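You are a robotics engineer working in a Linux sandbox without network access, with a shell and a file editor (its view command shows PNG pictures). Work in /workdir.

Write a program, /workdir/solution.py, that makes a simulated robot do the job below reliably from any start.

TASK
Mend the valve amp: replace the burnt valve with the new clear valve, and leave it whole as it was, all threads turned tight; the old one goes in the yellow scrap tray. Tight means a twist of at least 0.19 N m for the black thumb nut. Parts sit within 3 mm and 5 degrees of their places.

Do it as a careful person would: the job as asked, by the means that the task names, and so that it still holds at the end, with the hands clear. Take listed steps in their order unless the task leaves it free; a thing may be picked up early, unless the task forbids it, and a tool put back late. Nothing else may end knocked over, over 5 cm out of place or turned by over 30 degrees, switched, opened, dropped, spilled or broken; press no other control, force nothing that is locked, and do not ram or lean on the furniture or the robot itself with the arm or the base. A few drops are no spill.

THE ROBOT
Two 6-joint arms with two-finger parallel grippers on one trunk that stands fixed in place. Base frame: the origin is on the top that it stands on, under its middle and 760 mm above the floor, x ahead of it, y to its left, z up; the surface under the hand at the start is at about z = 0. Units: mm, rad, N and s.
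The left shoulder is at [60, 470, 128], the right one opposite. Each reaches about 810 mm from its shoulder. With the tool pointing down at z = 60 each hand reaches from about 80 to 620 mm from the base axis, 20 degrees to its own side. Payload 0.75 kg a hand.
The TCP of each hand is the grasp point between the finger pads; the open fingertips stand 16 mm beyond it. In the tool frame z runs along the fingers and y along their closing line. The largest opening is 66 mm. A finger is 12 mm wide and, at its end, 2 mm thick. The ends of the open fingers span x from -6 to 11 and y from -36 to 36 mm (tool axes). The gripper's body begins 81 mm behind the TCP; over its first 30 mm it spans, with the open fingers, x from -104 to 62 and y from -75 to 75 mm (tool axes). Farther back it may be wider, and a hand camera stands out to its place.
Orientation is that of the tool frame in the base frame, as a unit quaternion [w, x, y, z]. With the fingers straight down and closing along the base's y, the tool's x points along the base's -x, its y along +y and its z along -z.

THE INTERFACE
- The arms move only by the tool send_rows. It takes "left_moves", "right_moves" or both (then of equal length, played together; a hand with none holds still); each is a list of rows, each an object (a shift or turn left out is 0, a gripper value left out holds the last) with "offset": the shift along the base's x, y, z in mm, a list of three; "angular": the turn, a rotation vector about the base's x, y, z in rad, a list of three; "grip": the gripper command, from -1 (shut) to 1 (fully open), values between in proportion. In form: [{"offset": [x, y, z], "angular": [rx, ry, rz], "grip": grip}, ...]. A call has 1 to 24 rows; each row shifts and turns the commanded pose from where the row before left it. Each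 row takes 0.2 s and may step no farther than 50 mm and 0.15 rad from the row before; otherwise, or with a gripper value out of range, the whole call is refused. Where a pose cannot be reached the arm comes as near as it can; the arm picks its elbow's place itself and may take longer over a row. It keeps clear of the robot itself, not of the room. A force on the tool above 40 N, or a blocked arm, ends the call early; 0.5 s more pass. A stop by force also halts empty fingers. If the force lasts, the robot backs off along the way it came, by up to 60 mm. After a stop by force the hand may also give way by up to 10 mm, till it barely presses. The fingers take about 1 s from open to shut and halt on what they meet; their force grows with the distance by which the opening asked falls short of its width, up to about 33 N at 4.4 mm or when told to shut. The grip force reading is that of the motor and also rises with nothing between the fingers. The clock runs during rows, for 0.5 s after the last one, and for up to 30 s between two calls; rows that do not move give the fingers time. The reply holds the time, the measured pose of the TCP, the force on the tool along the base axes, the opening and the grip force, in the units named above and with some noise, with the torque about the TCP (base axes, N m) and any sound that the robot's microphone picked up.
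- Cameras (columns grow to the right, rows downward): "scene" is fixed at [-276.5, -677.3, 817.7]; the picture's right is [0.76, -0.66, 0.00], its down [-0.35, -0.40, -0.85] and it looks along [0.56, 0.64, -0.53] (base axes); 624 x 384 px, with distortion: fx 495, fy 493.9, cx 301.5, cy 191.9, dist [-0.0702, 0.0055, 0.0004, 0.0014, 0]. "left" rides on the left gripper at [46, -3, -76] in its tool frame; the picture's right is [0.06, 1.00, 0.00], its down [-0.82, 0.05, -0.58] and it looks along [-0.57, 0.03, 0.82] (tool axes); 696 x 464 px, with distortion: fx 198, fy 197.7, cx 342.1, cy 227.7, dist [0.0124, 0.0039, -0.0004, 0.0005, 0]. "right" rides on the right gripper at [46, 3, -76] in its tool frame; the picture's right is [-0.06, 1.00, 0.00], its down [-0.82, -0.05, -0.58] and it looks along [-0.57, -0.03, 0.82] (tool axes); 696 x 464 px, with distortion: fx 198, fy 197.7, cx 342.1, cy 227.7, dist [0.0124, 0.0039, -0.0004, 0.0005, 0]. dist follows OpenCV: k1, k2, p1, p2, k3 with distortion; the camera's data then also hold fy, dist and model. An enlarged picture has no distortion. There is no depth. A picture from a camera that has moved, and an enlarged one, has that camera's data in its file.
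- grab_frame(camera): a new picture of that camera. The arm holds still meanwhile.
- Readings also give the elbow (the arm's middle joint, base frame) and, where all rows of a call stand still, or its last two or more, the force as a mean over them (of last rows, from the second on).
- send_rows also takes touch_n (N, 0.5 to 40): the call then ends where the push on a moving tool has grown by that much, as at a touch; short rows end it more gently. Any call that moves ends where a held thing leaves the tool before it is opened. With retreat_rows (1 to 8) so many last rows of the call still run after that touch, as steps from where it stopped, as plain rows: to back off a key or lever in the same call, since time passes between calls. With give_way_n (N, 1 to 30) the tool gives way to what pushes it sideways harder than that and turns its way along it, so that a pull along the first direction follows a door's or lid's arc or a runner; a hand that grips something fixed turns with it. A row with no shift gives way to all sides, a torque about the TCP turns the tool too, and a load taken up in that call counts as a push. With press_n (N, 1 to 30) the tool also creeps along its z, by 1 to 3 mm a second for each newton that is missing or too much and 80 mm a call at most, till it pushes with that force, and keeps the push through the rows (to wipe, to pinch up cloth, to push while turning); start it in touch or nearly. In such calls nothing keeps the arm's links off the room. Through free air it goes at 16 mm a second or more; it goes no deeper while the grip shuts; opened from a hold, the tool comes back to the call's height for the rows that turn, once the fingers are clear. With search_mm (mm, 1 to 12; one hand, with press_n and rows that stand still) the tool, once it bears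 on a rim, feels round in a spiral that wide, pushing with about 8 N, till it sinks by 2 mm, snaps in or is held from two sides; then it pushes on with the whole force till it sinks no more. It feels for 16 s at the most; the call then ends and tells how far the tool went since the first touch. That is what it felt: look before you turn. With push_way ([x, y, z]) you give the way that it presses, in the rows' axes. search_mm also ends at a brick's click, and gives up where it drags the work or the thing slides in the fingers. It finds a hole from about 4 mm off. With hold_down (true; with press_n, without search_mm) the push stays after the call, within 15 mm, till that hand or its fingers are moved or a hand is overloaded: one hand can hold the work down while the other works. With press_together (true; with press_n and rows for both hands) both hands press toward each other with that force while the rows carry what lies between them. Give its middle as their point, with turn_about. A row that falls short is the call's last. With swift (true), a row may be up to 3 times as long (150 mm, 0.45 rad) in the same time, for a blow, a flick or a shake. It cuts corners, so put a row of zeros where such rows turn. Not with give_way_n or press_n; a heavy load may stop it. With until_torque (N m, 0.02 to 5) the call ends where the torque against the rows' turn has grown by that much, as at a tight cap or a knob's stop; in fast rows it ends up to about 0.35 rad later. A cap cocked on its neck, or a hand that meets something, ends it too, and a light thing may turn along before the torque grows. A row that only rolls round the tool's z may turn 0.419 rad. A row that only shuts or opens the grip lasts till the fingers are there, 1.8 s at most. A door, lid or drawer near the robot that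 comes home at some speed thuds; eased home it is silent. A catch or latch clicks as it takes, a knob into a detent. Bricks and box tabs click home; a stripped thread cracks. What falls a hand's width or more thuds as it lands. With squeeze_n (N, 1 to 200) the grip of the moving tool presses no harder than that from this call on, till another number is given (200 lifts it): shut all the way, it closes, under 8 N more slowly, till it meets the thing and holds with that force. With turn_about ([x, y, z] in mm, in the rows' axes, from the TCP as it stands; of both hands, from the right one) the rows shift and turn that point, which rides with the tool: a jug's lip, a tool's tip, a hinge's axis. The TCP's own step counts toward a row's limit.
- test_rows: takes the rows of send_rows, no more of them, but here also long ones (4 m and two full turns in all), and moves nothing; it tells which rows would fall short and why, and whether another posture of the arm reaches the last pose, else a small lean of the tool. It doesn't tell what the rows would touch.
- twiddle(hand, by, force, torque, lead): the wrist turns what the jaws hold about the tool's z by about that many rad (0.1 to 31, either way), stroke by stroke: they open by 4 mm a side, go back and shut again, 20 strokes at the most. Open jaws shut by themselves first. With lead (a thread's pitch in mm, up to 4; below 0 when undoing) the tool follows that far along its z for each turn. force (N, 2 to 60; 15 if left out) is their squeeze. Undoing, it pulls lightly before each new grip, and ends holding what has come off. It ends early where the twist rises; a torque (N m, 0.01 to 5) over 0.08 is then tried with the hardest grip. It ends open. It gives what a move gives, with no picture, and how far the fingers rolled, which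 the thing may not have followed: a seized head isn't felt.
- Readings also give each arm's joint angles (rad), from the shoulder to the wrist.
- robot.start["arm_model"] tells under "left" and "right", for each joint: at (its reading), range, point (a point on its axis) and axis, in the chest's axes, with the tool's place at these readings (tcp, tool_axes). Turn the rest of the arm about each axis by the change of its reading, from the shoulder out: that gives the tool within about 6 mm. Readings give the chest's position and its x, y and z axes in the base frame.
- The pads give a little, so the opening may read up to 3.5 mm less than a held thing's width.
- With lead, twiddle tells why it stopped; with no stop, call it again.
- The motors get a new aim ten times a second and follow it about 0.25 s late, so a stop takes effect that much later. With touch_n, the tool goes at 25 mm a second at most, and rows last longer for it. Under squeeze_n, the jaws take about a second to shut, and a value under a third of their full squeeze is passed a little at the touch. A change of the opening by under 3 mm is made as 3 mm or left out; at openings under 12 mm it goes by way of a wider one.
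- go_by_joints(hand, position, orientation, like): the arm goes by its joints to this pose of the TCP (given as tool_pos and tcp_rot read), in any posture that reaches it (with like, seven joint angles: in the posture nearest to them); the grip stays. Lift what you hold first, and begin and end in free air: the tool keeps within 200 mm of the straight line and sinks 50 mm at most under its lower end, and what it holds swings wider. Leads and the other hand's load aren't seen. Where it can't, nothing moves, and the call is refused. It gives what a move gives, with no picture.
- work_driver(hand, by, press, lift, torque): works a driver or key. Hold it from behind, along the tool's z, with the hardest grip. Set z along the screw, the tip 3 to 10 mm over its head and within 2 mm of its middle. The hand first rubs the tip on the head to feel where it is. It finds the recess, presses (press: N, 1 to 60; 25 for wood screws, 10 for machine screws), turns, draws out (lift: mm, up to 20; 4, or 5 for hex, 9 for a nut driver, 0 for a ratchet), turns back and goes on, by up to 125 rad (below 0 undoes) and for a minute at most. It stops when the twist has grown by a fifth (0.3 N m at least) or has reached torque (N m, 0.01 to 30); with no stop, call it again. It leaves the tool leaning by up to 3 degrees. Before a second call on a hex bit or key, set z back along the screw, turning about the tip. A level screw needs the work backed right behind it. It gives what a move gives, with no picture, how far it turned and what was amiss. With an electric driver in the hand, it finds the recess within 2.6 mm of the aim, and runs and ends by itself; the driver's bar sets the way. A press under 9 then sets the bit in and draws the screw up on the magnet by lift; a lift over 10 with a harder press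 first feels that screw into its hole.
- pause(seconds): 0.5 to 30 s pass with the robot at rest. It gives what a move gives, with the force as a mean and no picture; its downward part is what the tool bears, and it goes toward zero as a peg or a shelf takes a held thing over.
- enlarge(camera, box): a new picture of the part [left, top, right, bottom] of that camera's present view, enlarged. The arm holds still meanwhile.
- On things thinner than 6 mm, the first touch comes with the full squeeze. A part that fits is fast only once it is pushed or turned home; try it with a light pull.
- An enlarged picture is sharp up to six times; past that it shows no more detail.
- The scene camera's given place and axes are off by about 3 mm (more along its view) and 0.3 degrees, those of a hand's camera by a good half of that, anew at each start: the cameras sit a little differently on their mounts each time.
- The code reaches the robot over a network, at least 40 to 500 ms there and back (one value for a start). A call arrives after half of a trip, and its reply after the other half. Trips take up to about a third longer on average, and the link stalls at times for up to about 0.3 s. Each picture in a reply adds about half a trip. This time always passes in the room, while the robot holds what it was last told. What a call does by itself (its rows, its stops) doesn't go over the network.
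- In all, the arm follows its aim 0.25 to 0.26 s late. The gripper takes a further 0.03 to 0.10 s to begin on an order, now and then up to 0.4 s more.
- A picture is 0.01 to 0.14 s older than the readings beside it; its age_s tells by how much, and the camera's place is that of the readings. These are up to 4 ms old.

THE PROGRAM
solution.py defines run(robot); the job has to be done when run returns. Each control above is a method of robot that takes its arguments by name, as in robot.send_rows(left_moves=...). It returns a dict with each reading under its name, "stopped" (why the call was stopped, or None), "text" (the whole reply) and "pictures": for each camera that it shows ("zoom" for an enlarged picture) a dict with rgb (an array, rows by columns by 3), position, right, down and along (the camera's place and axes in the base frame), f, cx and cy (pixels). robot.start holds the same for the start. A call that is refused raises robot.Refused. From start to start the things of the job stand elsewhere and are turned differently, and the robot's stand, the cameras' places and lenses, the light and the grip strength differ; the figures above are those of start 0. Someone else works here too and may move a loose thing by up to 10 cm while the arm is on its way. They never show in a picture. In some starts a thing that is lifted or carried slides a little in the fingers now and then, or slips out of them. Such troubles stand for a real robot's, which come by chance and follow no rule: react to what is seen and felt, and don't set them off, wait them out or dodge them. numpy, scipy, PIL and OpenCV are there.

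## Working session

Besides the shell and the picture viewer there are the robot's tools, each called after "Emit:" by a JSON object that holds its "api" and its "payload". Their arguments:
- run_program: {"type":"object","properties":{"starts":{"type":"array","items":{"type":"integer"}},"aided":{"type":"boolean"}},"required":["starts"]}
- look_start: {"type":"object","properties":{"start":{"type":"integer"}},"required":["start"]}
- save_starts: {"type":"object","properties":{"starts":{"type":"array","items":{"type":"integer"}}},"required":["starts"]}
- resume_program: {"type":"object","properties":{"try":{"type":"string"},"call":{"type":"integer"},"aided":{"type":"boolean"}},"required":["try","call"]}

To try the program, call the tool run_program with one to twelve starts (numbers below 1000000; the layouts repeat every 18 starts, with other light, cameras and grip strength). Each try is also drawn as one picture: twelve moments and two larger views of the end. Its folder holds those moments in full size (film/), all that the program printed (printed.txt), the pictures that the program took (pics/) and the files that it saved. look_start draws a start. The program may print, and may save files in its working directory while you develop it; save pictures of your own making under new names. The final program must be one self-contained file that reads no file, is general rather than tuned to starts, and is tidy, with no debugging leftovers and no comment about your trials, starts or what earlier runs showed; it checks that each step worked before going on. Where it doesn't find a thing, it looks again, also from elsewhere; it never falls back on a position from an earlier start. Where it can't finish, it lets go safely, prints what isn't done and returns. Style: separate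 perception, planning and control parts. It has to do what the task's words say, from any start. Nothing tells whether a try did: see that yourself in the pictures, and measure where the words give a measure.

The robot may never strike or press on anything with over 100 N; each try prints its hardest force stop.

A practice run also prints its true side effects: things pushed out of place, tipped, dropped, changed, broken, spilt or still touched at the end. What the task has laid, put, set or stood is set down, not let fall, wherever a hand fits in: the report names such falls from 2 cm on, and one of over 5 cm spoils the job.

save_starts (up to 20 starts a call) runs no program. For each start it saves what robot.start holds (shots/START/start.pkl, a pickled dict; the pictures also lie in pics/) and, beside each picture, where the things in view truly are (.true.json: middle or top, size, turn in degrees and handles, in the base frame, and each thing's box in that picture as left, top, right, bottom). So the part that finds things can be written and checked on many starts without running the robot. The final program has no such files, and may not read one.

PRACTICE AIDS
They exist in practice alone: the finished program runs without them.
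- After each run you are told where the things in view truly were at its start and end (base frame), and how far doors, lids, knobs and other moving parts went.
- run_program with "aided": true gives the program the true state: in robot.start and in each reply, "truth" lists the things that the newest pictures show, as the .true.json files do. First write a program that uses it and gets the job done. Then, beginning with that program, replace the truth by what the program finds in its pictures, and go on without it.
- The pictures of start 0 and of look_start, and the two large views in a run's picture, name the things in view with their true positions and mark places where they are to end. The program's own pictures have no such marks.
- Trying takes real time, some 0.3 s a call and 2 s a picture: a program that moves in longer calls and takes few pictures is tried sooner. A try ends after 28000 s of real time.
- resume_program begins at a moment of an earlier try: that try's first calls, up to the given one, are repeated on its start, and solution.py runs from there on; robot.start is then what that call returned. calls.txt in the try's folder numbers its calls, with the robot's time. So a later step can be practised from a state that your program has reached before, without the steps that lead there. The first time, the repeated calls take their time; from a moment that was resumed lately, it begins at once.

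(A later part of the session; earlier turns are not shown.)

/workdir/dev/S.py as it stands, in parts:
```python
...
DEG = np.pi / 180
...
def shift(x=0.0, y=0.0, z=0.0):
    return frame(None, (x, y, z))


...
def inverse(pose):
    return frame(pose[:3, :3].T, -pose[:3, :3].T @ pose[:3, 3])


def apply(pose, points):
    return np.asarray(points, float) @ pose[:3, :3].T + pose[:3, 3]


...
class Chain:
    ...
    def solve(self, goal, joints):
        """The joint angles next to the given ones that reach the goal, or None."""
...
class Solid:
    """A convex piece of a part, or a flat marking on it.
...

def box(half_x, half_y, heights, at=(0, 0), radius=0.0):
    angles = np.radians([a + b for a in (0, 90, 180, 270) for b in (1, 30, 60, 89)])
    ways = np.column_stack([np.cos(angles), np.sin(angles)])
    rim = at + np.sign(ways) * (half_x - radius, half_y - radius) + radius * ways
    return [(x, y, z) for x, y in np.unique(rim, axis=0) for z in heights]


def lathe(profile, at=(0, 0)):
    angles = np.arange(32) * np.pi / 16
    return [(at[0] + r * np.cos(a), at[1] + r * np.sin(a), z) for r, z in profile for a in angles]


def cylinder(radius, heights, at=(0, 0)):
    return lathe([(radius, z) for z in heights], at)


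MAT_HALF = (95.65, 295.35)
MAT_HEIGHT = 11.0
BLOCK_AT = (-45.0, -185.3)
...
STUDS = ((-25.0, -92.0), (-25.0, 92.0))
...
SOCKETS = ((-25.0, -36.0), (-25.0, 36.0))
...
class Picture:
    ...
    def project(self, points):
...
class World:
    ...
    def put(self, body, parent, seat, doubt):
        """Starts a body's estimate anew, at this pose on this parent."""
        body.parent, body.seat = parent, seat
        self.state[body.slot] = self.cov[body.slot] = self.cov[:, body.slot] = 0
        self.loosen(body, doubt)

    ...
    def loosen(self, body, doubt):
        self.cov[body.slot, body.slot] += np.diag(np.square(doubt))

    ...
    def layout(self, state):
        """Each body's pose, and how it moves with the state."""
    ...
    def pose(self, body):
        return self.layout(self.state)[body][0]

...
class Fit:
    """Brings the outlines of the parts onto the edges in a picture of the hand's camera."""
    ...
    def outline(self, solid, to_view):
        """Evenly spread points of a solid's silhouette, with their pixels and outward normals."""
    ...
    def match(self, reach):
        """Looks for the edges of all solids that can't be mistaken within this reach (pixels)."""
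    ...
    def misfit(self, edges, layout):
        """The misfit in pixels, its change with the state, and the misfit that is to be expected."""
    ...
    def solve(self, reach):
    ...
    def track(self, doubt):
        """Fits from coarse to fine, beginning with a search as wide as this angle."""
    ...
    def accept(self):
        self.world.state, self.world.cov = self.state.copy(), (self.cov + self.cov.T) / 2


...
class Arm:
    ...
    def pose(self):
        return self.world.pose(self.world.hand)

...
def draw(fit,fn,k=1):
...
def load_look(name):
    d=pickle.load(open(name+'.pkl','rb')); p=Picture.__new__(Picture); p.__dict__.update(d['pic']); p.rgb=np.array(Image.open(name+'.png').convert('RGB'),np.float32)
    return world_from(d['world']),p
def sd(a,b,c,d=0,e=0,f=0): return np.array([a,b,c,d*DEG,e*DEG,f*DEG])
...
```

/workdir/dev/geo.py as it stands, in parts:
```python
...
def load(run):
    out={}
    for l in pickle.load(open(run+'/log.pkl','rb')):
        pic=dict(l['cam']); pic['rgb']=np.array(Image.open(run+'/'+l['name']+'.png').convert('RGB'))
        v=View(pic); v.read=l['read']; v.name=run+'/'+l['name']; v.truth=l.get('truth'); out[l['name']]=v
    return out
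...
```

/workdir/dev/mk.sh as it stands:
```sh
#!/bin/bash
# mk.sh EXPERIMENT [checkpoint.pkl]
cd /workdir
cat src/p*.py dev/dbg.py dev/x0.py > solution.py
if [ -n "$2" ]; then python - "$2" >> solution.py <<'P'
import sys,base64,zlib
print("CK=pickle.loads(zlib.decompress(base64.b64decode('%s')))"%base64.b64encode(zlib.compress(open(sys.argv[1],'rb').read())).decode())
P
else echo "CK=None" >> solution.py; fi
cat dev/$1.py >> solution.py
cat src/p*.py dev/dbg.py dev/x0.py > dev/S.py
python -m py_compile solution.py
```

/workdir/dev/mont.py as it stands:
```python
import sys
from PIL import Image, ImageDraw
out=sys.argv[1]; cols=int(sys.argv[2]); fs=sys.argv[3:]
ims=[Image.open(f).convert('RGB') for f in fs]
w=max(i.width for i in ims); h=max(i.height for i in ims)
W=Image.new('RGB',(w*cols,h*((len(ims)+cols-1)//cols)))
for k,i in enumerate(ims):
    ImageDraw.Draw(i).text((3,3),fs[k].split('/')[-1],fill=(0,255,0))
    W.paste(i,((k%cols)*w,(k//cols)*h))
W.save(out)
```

View /workdir/v/m.png

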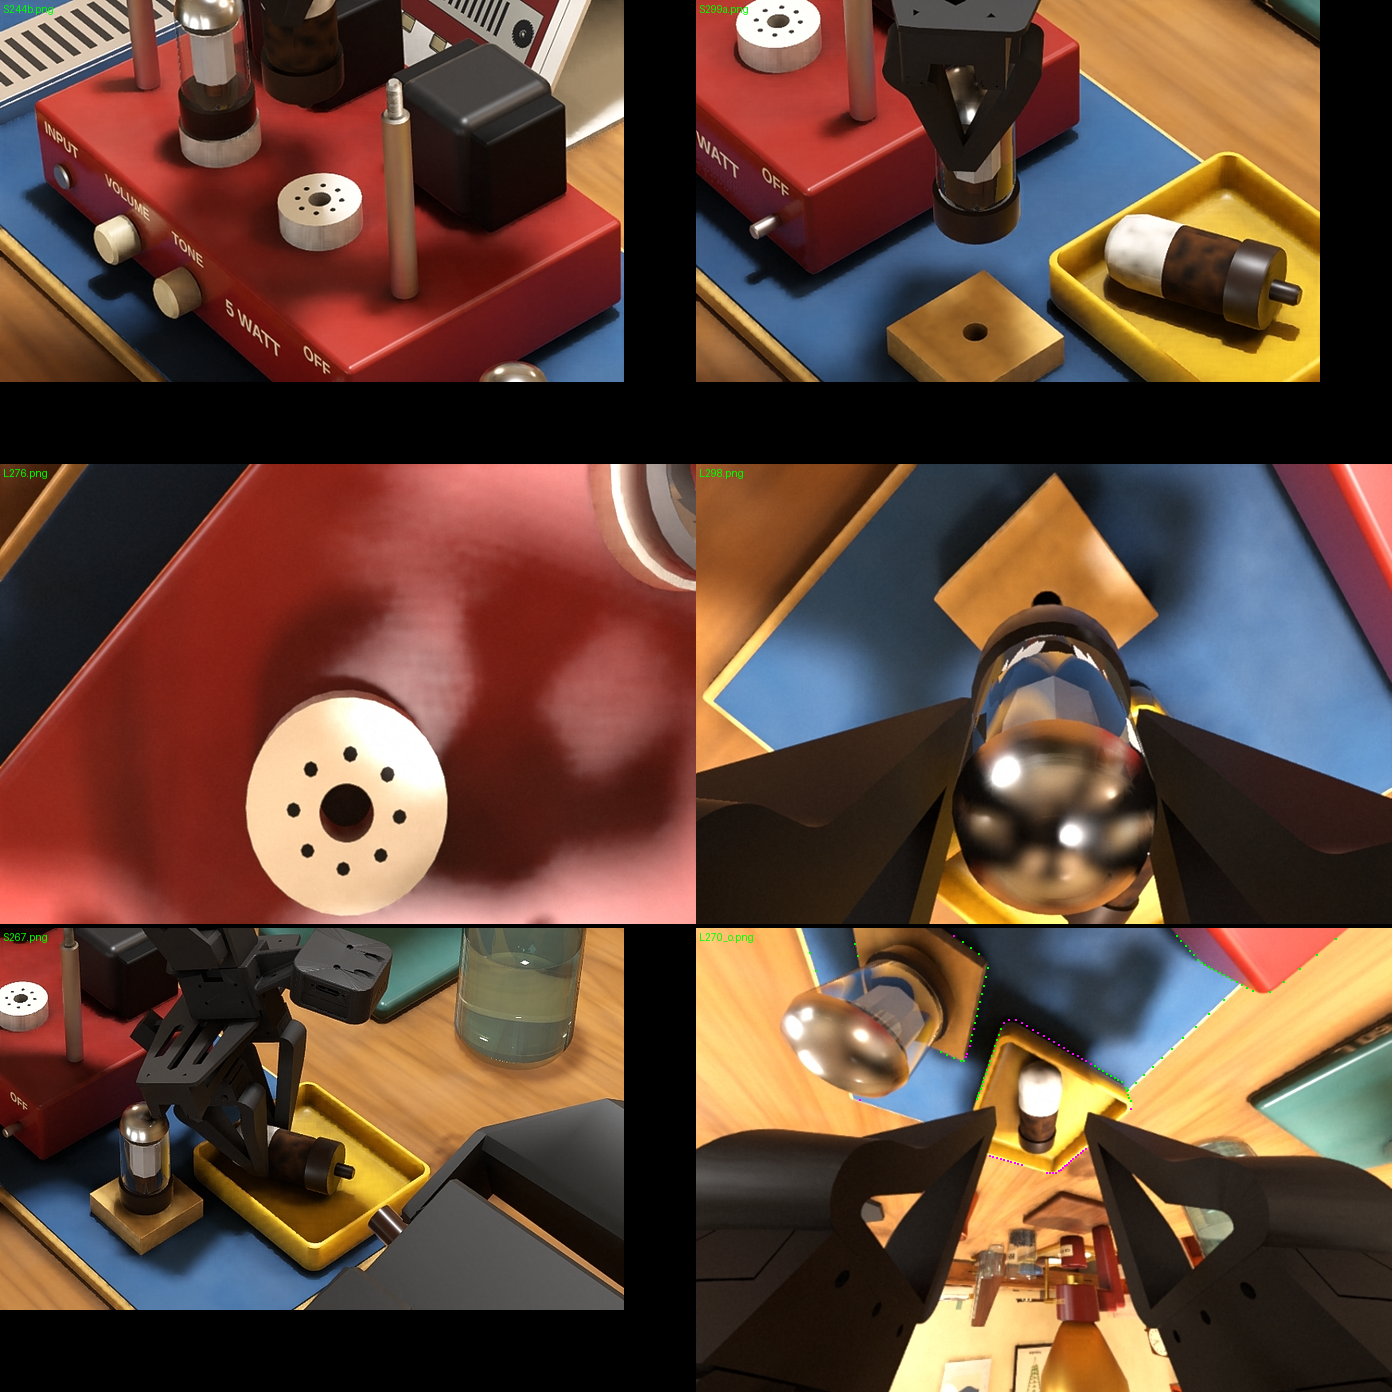

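```bash
cd /workdir/dev; cat > t6.py <<'E'
from S import *
from scipy.optimize import least_squares
def cam(name):
    w,p=load_look('../runs/'+name); w.loosen(w.hand,sd(1,1,1,.5,.5,.5)); f=Fit(w,p).track(1.5*DEG); f.accept()
    return w,p,inverse(w.pose(w.by['amp']))@w.pose(w.camera)@p.lens
def level(p,C,uv,z):
    d=C[:3,:3]@np.r_[(np.array(uv)-p.centre)/p.focal,1]; return C[:3,3]+d*(z-C[2,3])/d[2]
if __name__=='__main__':
    w,p,C=cam('014_start0/L215')
    im=Image.fromarray(p.rgb.astype(np.uint8)).crop((40,160,680,400)).resize((1920,720),Image.BICUBIC); im.save('../v/a.png')
    w,p,C=cam('015_start0/L276')
    for n,uv in dict(l=(246,342),r=(448,345),hl=(319,346),hr=(374,347),p1=(350,288),p2=(388,310),p3=(400,352),p4=(381,391),p5=(343,405),p7=(293,345)).items(): print(n,level(p,C,uv,63)-(-25,-36,0))
E
python t6.py; cd ..; python - <<'E'
from PIL import Image
a=Image.open('v/a.png'); b=Image.open('runs/015_start0/S244b.png').crop((360,30,600,250)).resize((720,660),Image.BICUBIC); c=Image.open('runs/015_start0/S299a.png').crop((330,130,624,382)).resize((770,660),Image.BICUBIC)
m=Image.new('RGB',(1920,1380)); m.paste(a,(0,0)); m.paste(b,(0,720)); m.paste(c,(740,720)); m.save('v/m.png')
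E
```

```text
l [-12.03 -12.04  63.  ]
r [11.12 13.31 63.  ]
hl [-3.34 -3.2  63.  ]
hr [ 2.99  3.69 63.  ]
p1 [-6.49  6.52 63.  ]
p2 [ 0.18  9.11 63.  ]
p3 [ 6.55  6.51 63.  ]
p4 [ 9.24  0.03 63.  ]
p5 [ 6.59 -6.48 63.  ]
p7 [-6.39 -6.4  63.  ]
```

View /workdir/v/m.png

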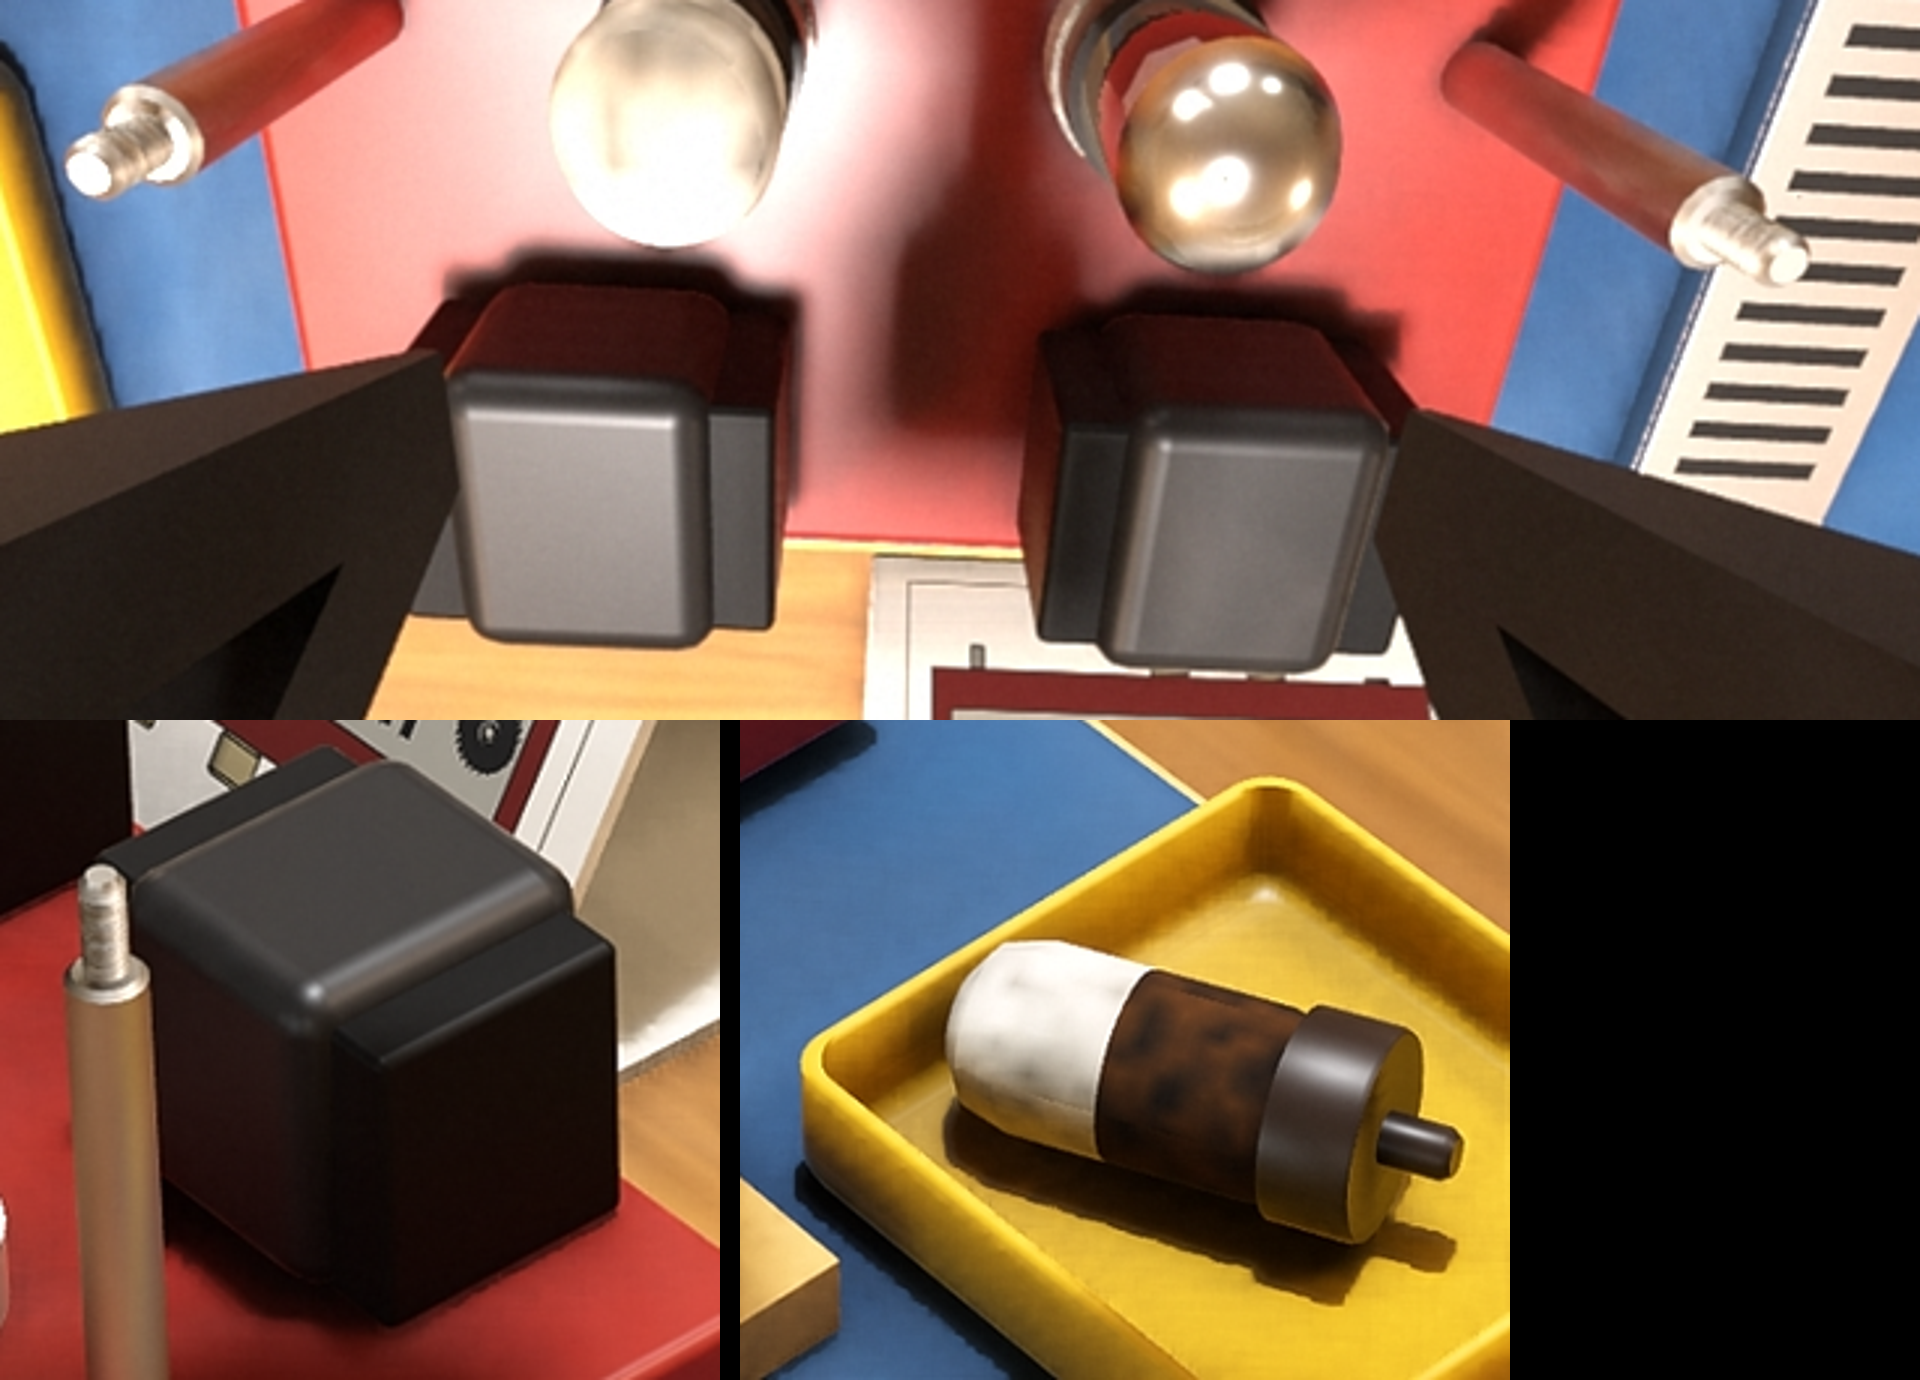

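```bash
cd /workdir; python - <<'E'
p='src/p2_parts.py'; s=open(p).read()
a=s.index("def box("); b=s.index("def lathe(")
s=s[:a]+'''def box(half_x, half_y, heights, at=(0, 0), radius=0.0):
    """The corners of a box whose upright edges may be rounded."""
    angles = np.radians([a + b for a in (0, 90, 180, 270) for b in (1, 30, 60, 89)])
    ways = np.column_stack([np.cos(angles), np.sin(angles)])
    rim = at + np.sign(ways) * (half_x - radius, half_y - radius) + radius * ways
    return [(x, y, z) for x, y in np.unique(rim, axis=0) for z in heights]


def soft_box(half_x, half_y, heights, at, radius):
    """The corners of a box whose upright and upper edges are rounded."""
    points = box(half_x, half_y, heights[:1], at, radius)
    for angle in np.radians([0, 30, 60, 90]):
        inset = radius * (1 - np.cos(angle))
        points += box(half_x - inset, half_y - inset, [heights[1] - radius * (1 - np.sin(angle))], at, radius - inset)
    return points


'''+s[b:]
open(p,'w').write(s)
E
dev/mk.sh x6; cat > dev/ba.py <<'E'
import S, glob, sys, json, os
from S import *
from scipy.spatial import cKDTree
P0=dict(mhx=95.65,mhy=295.35,bx=-45.,by=-185.,bh=24.4,bz=13.5,chx=70.,chy=115.,cz=48.,cb=4.,cr=3.,tx=35.,ty=55.,thx=22.,thy=30.,tz=110.,khx=26.,khy=19.,kz=116.,kr=5.,
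 sr=17.,sz=63.,hr=4.6,pr=9.15,prr=1.1,por=5.5,poz=139.5,st=2.1,ghx=24.,ghy=106.,gt=1.5,fl=80.,ghr=4.,sl=15.95,sw=1.95,nr=12.2,vr=16.,vb=14.,gr=14.7,vz=54.,v1=11.,v1z=63.5,v2=3.,
 yhx=50.,yhy=55.,y0=0.,y1=22.,yr=6.)
if os.path.exists('ba.json'): P0.update(json.load(open('ba.json')))
def shapes(p):
    g=type('p',(),p)
    return dict(
 board=[Solid(box(g.mhx,g.mhy,[0]),"blue",60),Solid(box(g.bh,g.bh,[0,g.bz],(g.bx,g.by)),"warm",15)],
 amp=[Solid(soft_box(g.chx,g.chy,[g.cb,g.cz],(0,0),g.cr),"red",60),
   *(Solid(box(g.thx,g.thy,[48,g.tz],(g.tx,y),1),"dark",6) for y in(-g.ty,g.ty)),
   *(Solid(soft_box(g.khx,g.khy,[48,g.kz],(g.tx,y),g.kr),"dark",6) for y in(-g.ty,g.ty)),
   Solid(box(7,100,[14,34],(-77,0))),
   *(Solid(cylinder(g.sr,[48,g.sz],at)) for at in SOCKETS),
   *(Solid(cylinder(g.sr,[g.sz],at),"light",5) for at in SOCKETS),
   *(Solid(cylinder(g.hr,[g.sz],at),"dark",3) for at in SOCKETS),
   *(Solid(cylinder(g.por,[48,g.poz],at),"any",3) for at in STUDS),
   *(Solid(cylinder(3,[g.poz,151.5],at)) for at in STUDS),
   *(Solid(cylinder(g.st,[153],at),"light",1.5) for at in STUDS)],
 guard=[Solid(box(g.ghx,g.ghy,[-g.gt,0]),"any",8),Solid(box(g.ghx,g.fl,[-13,-g.gt])),*(Solid(box(g.sl,g.sw,[0],(0,9*i)),"dark",2.5) for i in range(-7,8))],
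 nut=[Solid(cylinder(g.nr,[0,12]),"dark",8)],
 valve=[Solid(cylinder(g.vr,[0,g.vb]),"dark",5),Solid(lathe([(g.gr,g.vb),(g.gr,g.vz),(g.v1,g.v1z),(g.v2,68)]),"any",4)],
 tray=[Solid(box(g.yhx,g.yhy,[g.y0,g.y1],radius=g.yr),"yellow",40)])
def setsh(w,sh):
    for b in w.bodies:
        if b.solids: b.solids=sh[b.name.rstrip('012')]
def prep(name,sh):
    w,p=load_look(name); setsh(w,sh); by=w.by
    H=w.pose(w.hand); A=w.pose(by['amp'])
    keepc=w.cov.copy(); w.cov[:]=0
    w.put(by['board'],None,A,np.zeros(6)); w.put(by['amp'],by['board'],np.eye(4),np.zeros(6)); w.put(by['tray'],by['board'],shift(44,-232,0),np.zeros(6) if int(name[-3:])<260 else sd(1,1,0,0,0,1))
    w.loosen(w.hand,sd(2,2,2,1,1,1))
    for n in('guard','nut0','nut1','valve0','valve1','valve2'):
        b=by[n]
        if b.parent is by['amp'] or (n=='valve2' and b.parent is by['board']): w.state[b.slot]=0 if n[0]=='v' else w.state[b.slot]*[n=='guard',n=='guard',n!='guard',0,0,n=='guard']
        if b.parent is w.hand: w.loosen(b,sd(1,1,1,1,1,1))
        elif n=='guard': w.loosen(b,sd(1,1,0,0,0,.5) if b.parent is by['amp'] else sd(2,2,2,0,0,1))
        elif n[0]=='n': w.loosen(b,sd(0,0,2) if b.parent is by['amp'] else sd(3,3,2))
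        elif n=='valve2': w.loosen(b,sd(.5,.5,0))
    return w,p
names=sorted(n[:-4] for r in('009','012','014','015') for n in glob.glob('../runs/%s_start0/L???.pkl'%r))
names=[n for n in names if not(100<int(n[-3:])<166 or 229<int(n[-3:])<239 or 253<int(n[-3:])<268)]
if __name__=='__main__':
  p=dict(P0); keys=list(p)
  for it in range(int(sys.argv[1])):
    sh=shapes(p); sh2=[shapes({**p,k:p[k]+.02}) for k in keys]
    dep={(n,i):[j for j,s2 in enumerate(sh2) if s2[n][i].points.shape!=s.points.shape or abs(s2[n][i].points-s.points).max()>0] for n in sh for i,s in enumerate(sh[n])}
    A=np.zeros((len(keys),)*2); b=np.zeros(len(keys)); stat={}
    for name in names:
        w,pic=prep(name,sh); f=Fit(w,pic).track(1.2*DEG); f.match(6 if it==0 else 3); 
        f.state=f.state; lay=w.layout(f.state); toc=inverse(lay[w.camera][0]@pic.lens)
        R=[];Js=[];Jp=[];W=[]
        for e in f.edges:
            r,J,noise=f.misfit(e,lay); n=e.body.name.rstrip('012'); i=sh[n].index(e.solid); D=np.zeros((len(r),len(keys))); tv=toc@lay[e.body][0]
            uv=pic.project(apply(tv,e.points))
            for j in dep[n,i]:
                o=f.outline(sh2[j][n][i],tv)
                if not o or not len(o[0]): continue
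                d,k=cKDTree(o[1]).query(uv); D[:,j]=np.where(d<.5,np.sum((o[1][k]-uv)*e.normals,1)/.02,0)
            s=stat.setdefault((n,i),[]); s+=list((e.found&(abs(r)<2*noise)))
            R.append(r); Js.append(J); Jp.append(D); W.append(e.found/(1+(r/noise/(2 if it==0 else 1))**2)/noise**2)
        if not R: continue
        R,Js,Jp,W=map(np.concatenate,(R,Js,Jp,W)); R=R-Js@(f.state-w.state)
        C=np.linalg.solve(np.eye(len(w.state))+w.cov@(Js.T@(Js*W[:,None])),w.cov); B=Js.T@(Jp*W[:,None])
        A+=Jp.T@(Jp*W[:,None])-B.T@C@B; b-=Jp.T@(W*R)-B.T@C@(Js.T@(W*R))
        if it==int(sys.argv[1])-1: draw(f,'../v/b%s.png'%name[-3:])
    x=np.linalg.solve(A+np.eye(len(A))*5,b)
    for k,d in zip(keys,x): p[k]=float(p[k]+np.clip(1.3*d,-3,3))
    print(' '.join('%s=%.2f'%kv for kv in p.items())); json.dump(p,open('ba.json','w'))
  print({'%s%d'%k:'%d/%.2f'%(len(v),np.mean(v)) for k,v in stat.items() if k[0]!='guard' or k[1]<3})
E
cd dev; time python ba.py 6; cd ..; python dev/mont.py v/m.png 2 v/b{215,218,276,298,201,281}.png
```

```text
mhx=95.39 mhy=295.01 bx=-44.87 by=-185.09 bh=23.81 bz=13.73 chx=70.06 chy=114.76 cz=49.36 cb=6.65 cr=2.86 tx=35.55 ty=55.06 thx=21.63 thy=30.11 tz=109.08 khx=25.72 khy=19.53 kz=114.10 kr=4.44 sr=17.22 sz=62.04 hr=4.58 pr=9.15 prr=1.10 por=5.41 poz=139.08 st=2.05 ghx=23.91 ghy=105.89 gt=1.64 fl=80.00 ghr=4.00 sl=15.92 sw=1.97 nr=12.30 vr=15.86 vb=14.59 gr=14.53 vz=55.25 v1=12.27 v1z=62.31 v2=3.00 yhx=49.67 yhy=54.28 y0=1.18 y1=19.00 yr=5.57
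mhx=95.39 mhy=295.16 bx=-44.81 by=-185.10 bh=23.86 bz=14.06 chx=70.03 chy=114.82 cz=49.90 cb=7.20 cr=3.07 tx=35.92 ty=55.13 thx=22.02 thy=30.19 tz=107.88 khx=25.38 khy=19.78 kz=113.24 kr=3.74 sr=17.18 sz=62.34 hr=4.61 pr=9.15 prr=1.10 por=5.42 poz=138.64 st=2.05 ghx=23.89 ghy=105.87 gt=1.91 fl=80.00 ghr=4.00 sl=15.92 sw=1.94 nr=12.30 vr=15.82 vb=16.10 gr=14.47 vz=55.58 v1=12.47 v1z=62.60 v2=3.00 yhx=49.48 yhy=53.95 y0=1.38 y1=18.80 yr=4.83
mhx=95.38 mhy=295.10 bx=-44.77 by=-185.02 bh=23.87 bz=14.16 chx=69.97 chy=114.76 cz=50.22 cb=7.54 cr=3.07 tx=36.22 ty=55.12 thx=22.54 thy=30.10 tz=106.44 khx=25.06 khy=20.00 kz=112.52 kr=2.92 sr=17.16 sz=62.34 hr=4.62 pr=9.15 prr=1.10 por=5.42 poz=138.08 st=2.05 ghx=23.89 ghy=105.84 gt=2.14 fl=80.00 ghr=4.00 sl=15.92 sw=1.94 nr=12.29 vr=15.82 vb=16.88 gr=14.46 vz=55.75 v1=12.52 v1z=62.74 v2=3.00 yhx=49.33 yhy=53.61 y0=1.25 y1=18.92 yr=4.31
mhx=95.38 mhy=295.10 bx=-44.74 by=-185.02 bh=23.89 bz=14.13 chx=69.96 chy=114.74 cz=50.33 cb=7.64 cr=3.04 tx=36.39 ty=55.13 thx=22.97 thy=30.13 tz=105.31 khx=24.95 khy=20.30 kz=111.98 kr=2.82 sr=17.17 sz=62.35 hr=4.47 pr=9.15 prr=1.10 por=5.42 poz=137.46 st=2.05 ghx=23.89 ghy=105.83 gt=2.21 fl=80.00 ghr=4.00 sl=15.92 sw=1.94 nr=12.28 vr=15.81 vb=17.17 gr=14.45 vz=55.96 v1=12.51 v1z=62.91 v2=3.00 yhx=49.21 yhy=53.40 y0=1.16 y1=19.07 yr=3.79
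mhx=95.37 mhy=295.08 bx=-44.73 by=-185.02 bh=23.88 bz=14.16 chx=69.95 chy=114.75 cz=50.37 cb=7.67 cr=3.05 tx=36.55 ty=55.16 thx=23.33 thy=30.30 tz=103.79 khx=24.53 khy=20.34 kz=111.02 kr=1.78 sr=17.19 sz=62.20 hr=4.61 pr=9.15 prr=1.10 por=5.43 poz=136.84 st=2.06 ghx=23.88 ghy=105.82 gt=2.24 fl=80.00 ghr=4.00 sl=15.92 sw=1.94 nr=12.28 vr=15.80 vb=17.39 gr=14.46 vz=56.01 v1=12.50 v1z=63.01 v2=3.00 yhx=49.12 yhy=53.25 y0=1.02 y1=19.17 yr=3.33
mhx=95.35 mhy=295.08 bx=-44.71 by=-185.02 bh=23.89 bz=14.15 chx=69.94 chy=114.73 cz=50.39 cb=7.61 cr=3.04 tx=36.67 ty=55.13 thx=23.63 thy=30.46 tz=102.56 khx=24.27 khy=20.41 kz=110.10 kr=1.15 sr=17.18 sz=62.14 hr=4.61 pr=9.15 prr=1.10 por=5.43 poz=136.48 st=2.06 ghx=23.88 ghy=105.82 gt=2.23 fl=80.00 ghr=4.00 sl=15.91 sw=1.94 nr=12.28 vr=15.81 vb=17.46 gr=14.46 vz=56.02 v1=12.52 v1z=62.98 v2=3.00 yhx=48.99 yhy=53.10 y0=0.86 y1=19.30 yr=2.86
{'board0': '2480/0.91', 'board1': '767/0.85', 'amp0': '2898/0.87', 'amp1': '800/0.11', 'amp2': '746/0.15', 'amp3': '684/0.13', 'amp4': '693/0.32', 'guard0': '3254/0.90', 'nut0': '1275/0.76', 'tray0': '1294/0.80', 'amp13': '717/0.94', 'amp17': '123/0.89', 'guard2': '172/0.99', 'valve0': '988/0.65', 'valve1': '2196/0.72', 'amp8': '297/0.60', 'amp9': '181/0.46', 'amp16': '24/0.92', 'amp12': '517/0.94', 'amp10': '37/1.00'}
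real	1m31.800s
user	2m41.509s
sys	0m0.474s
```

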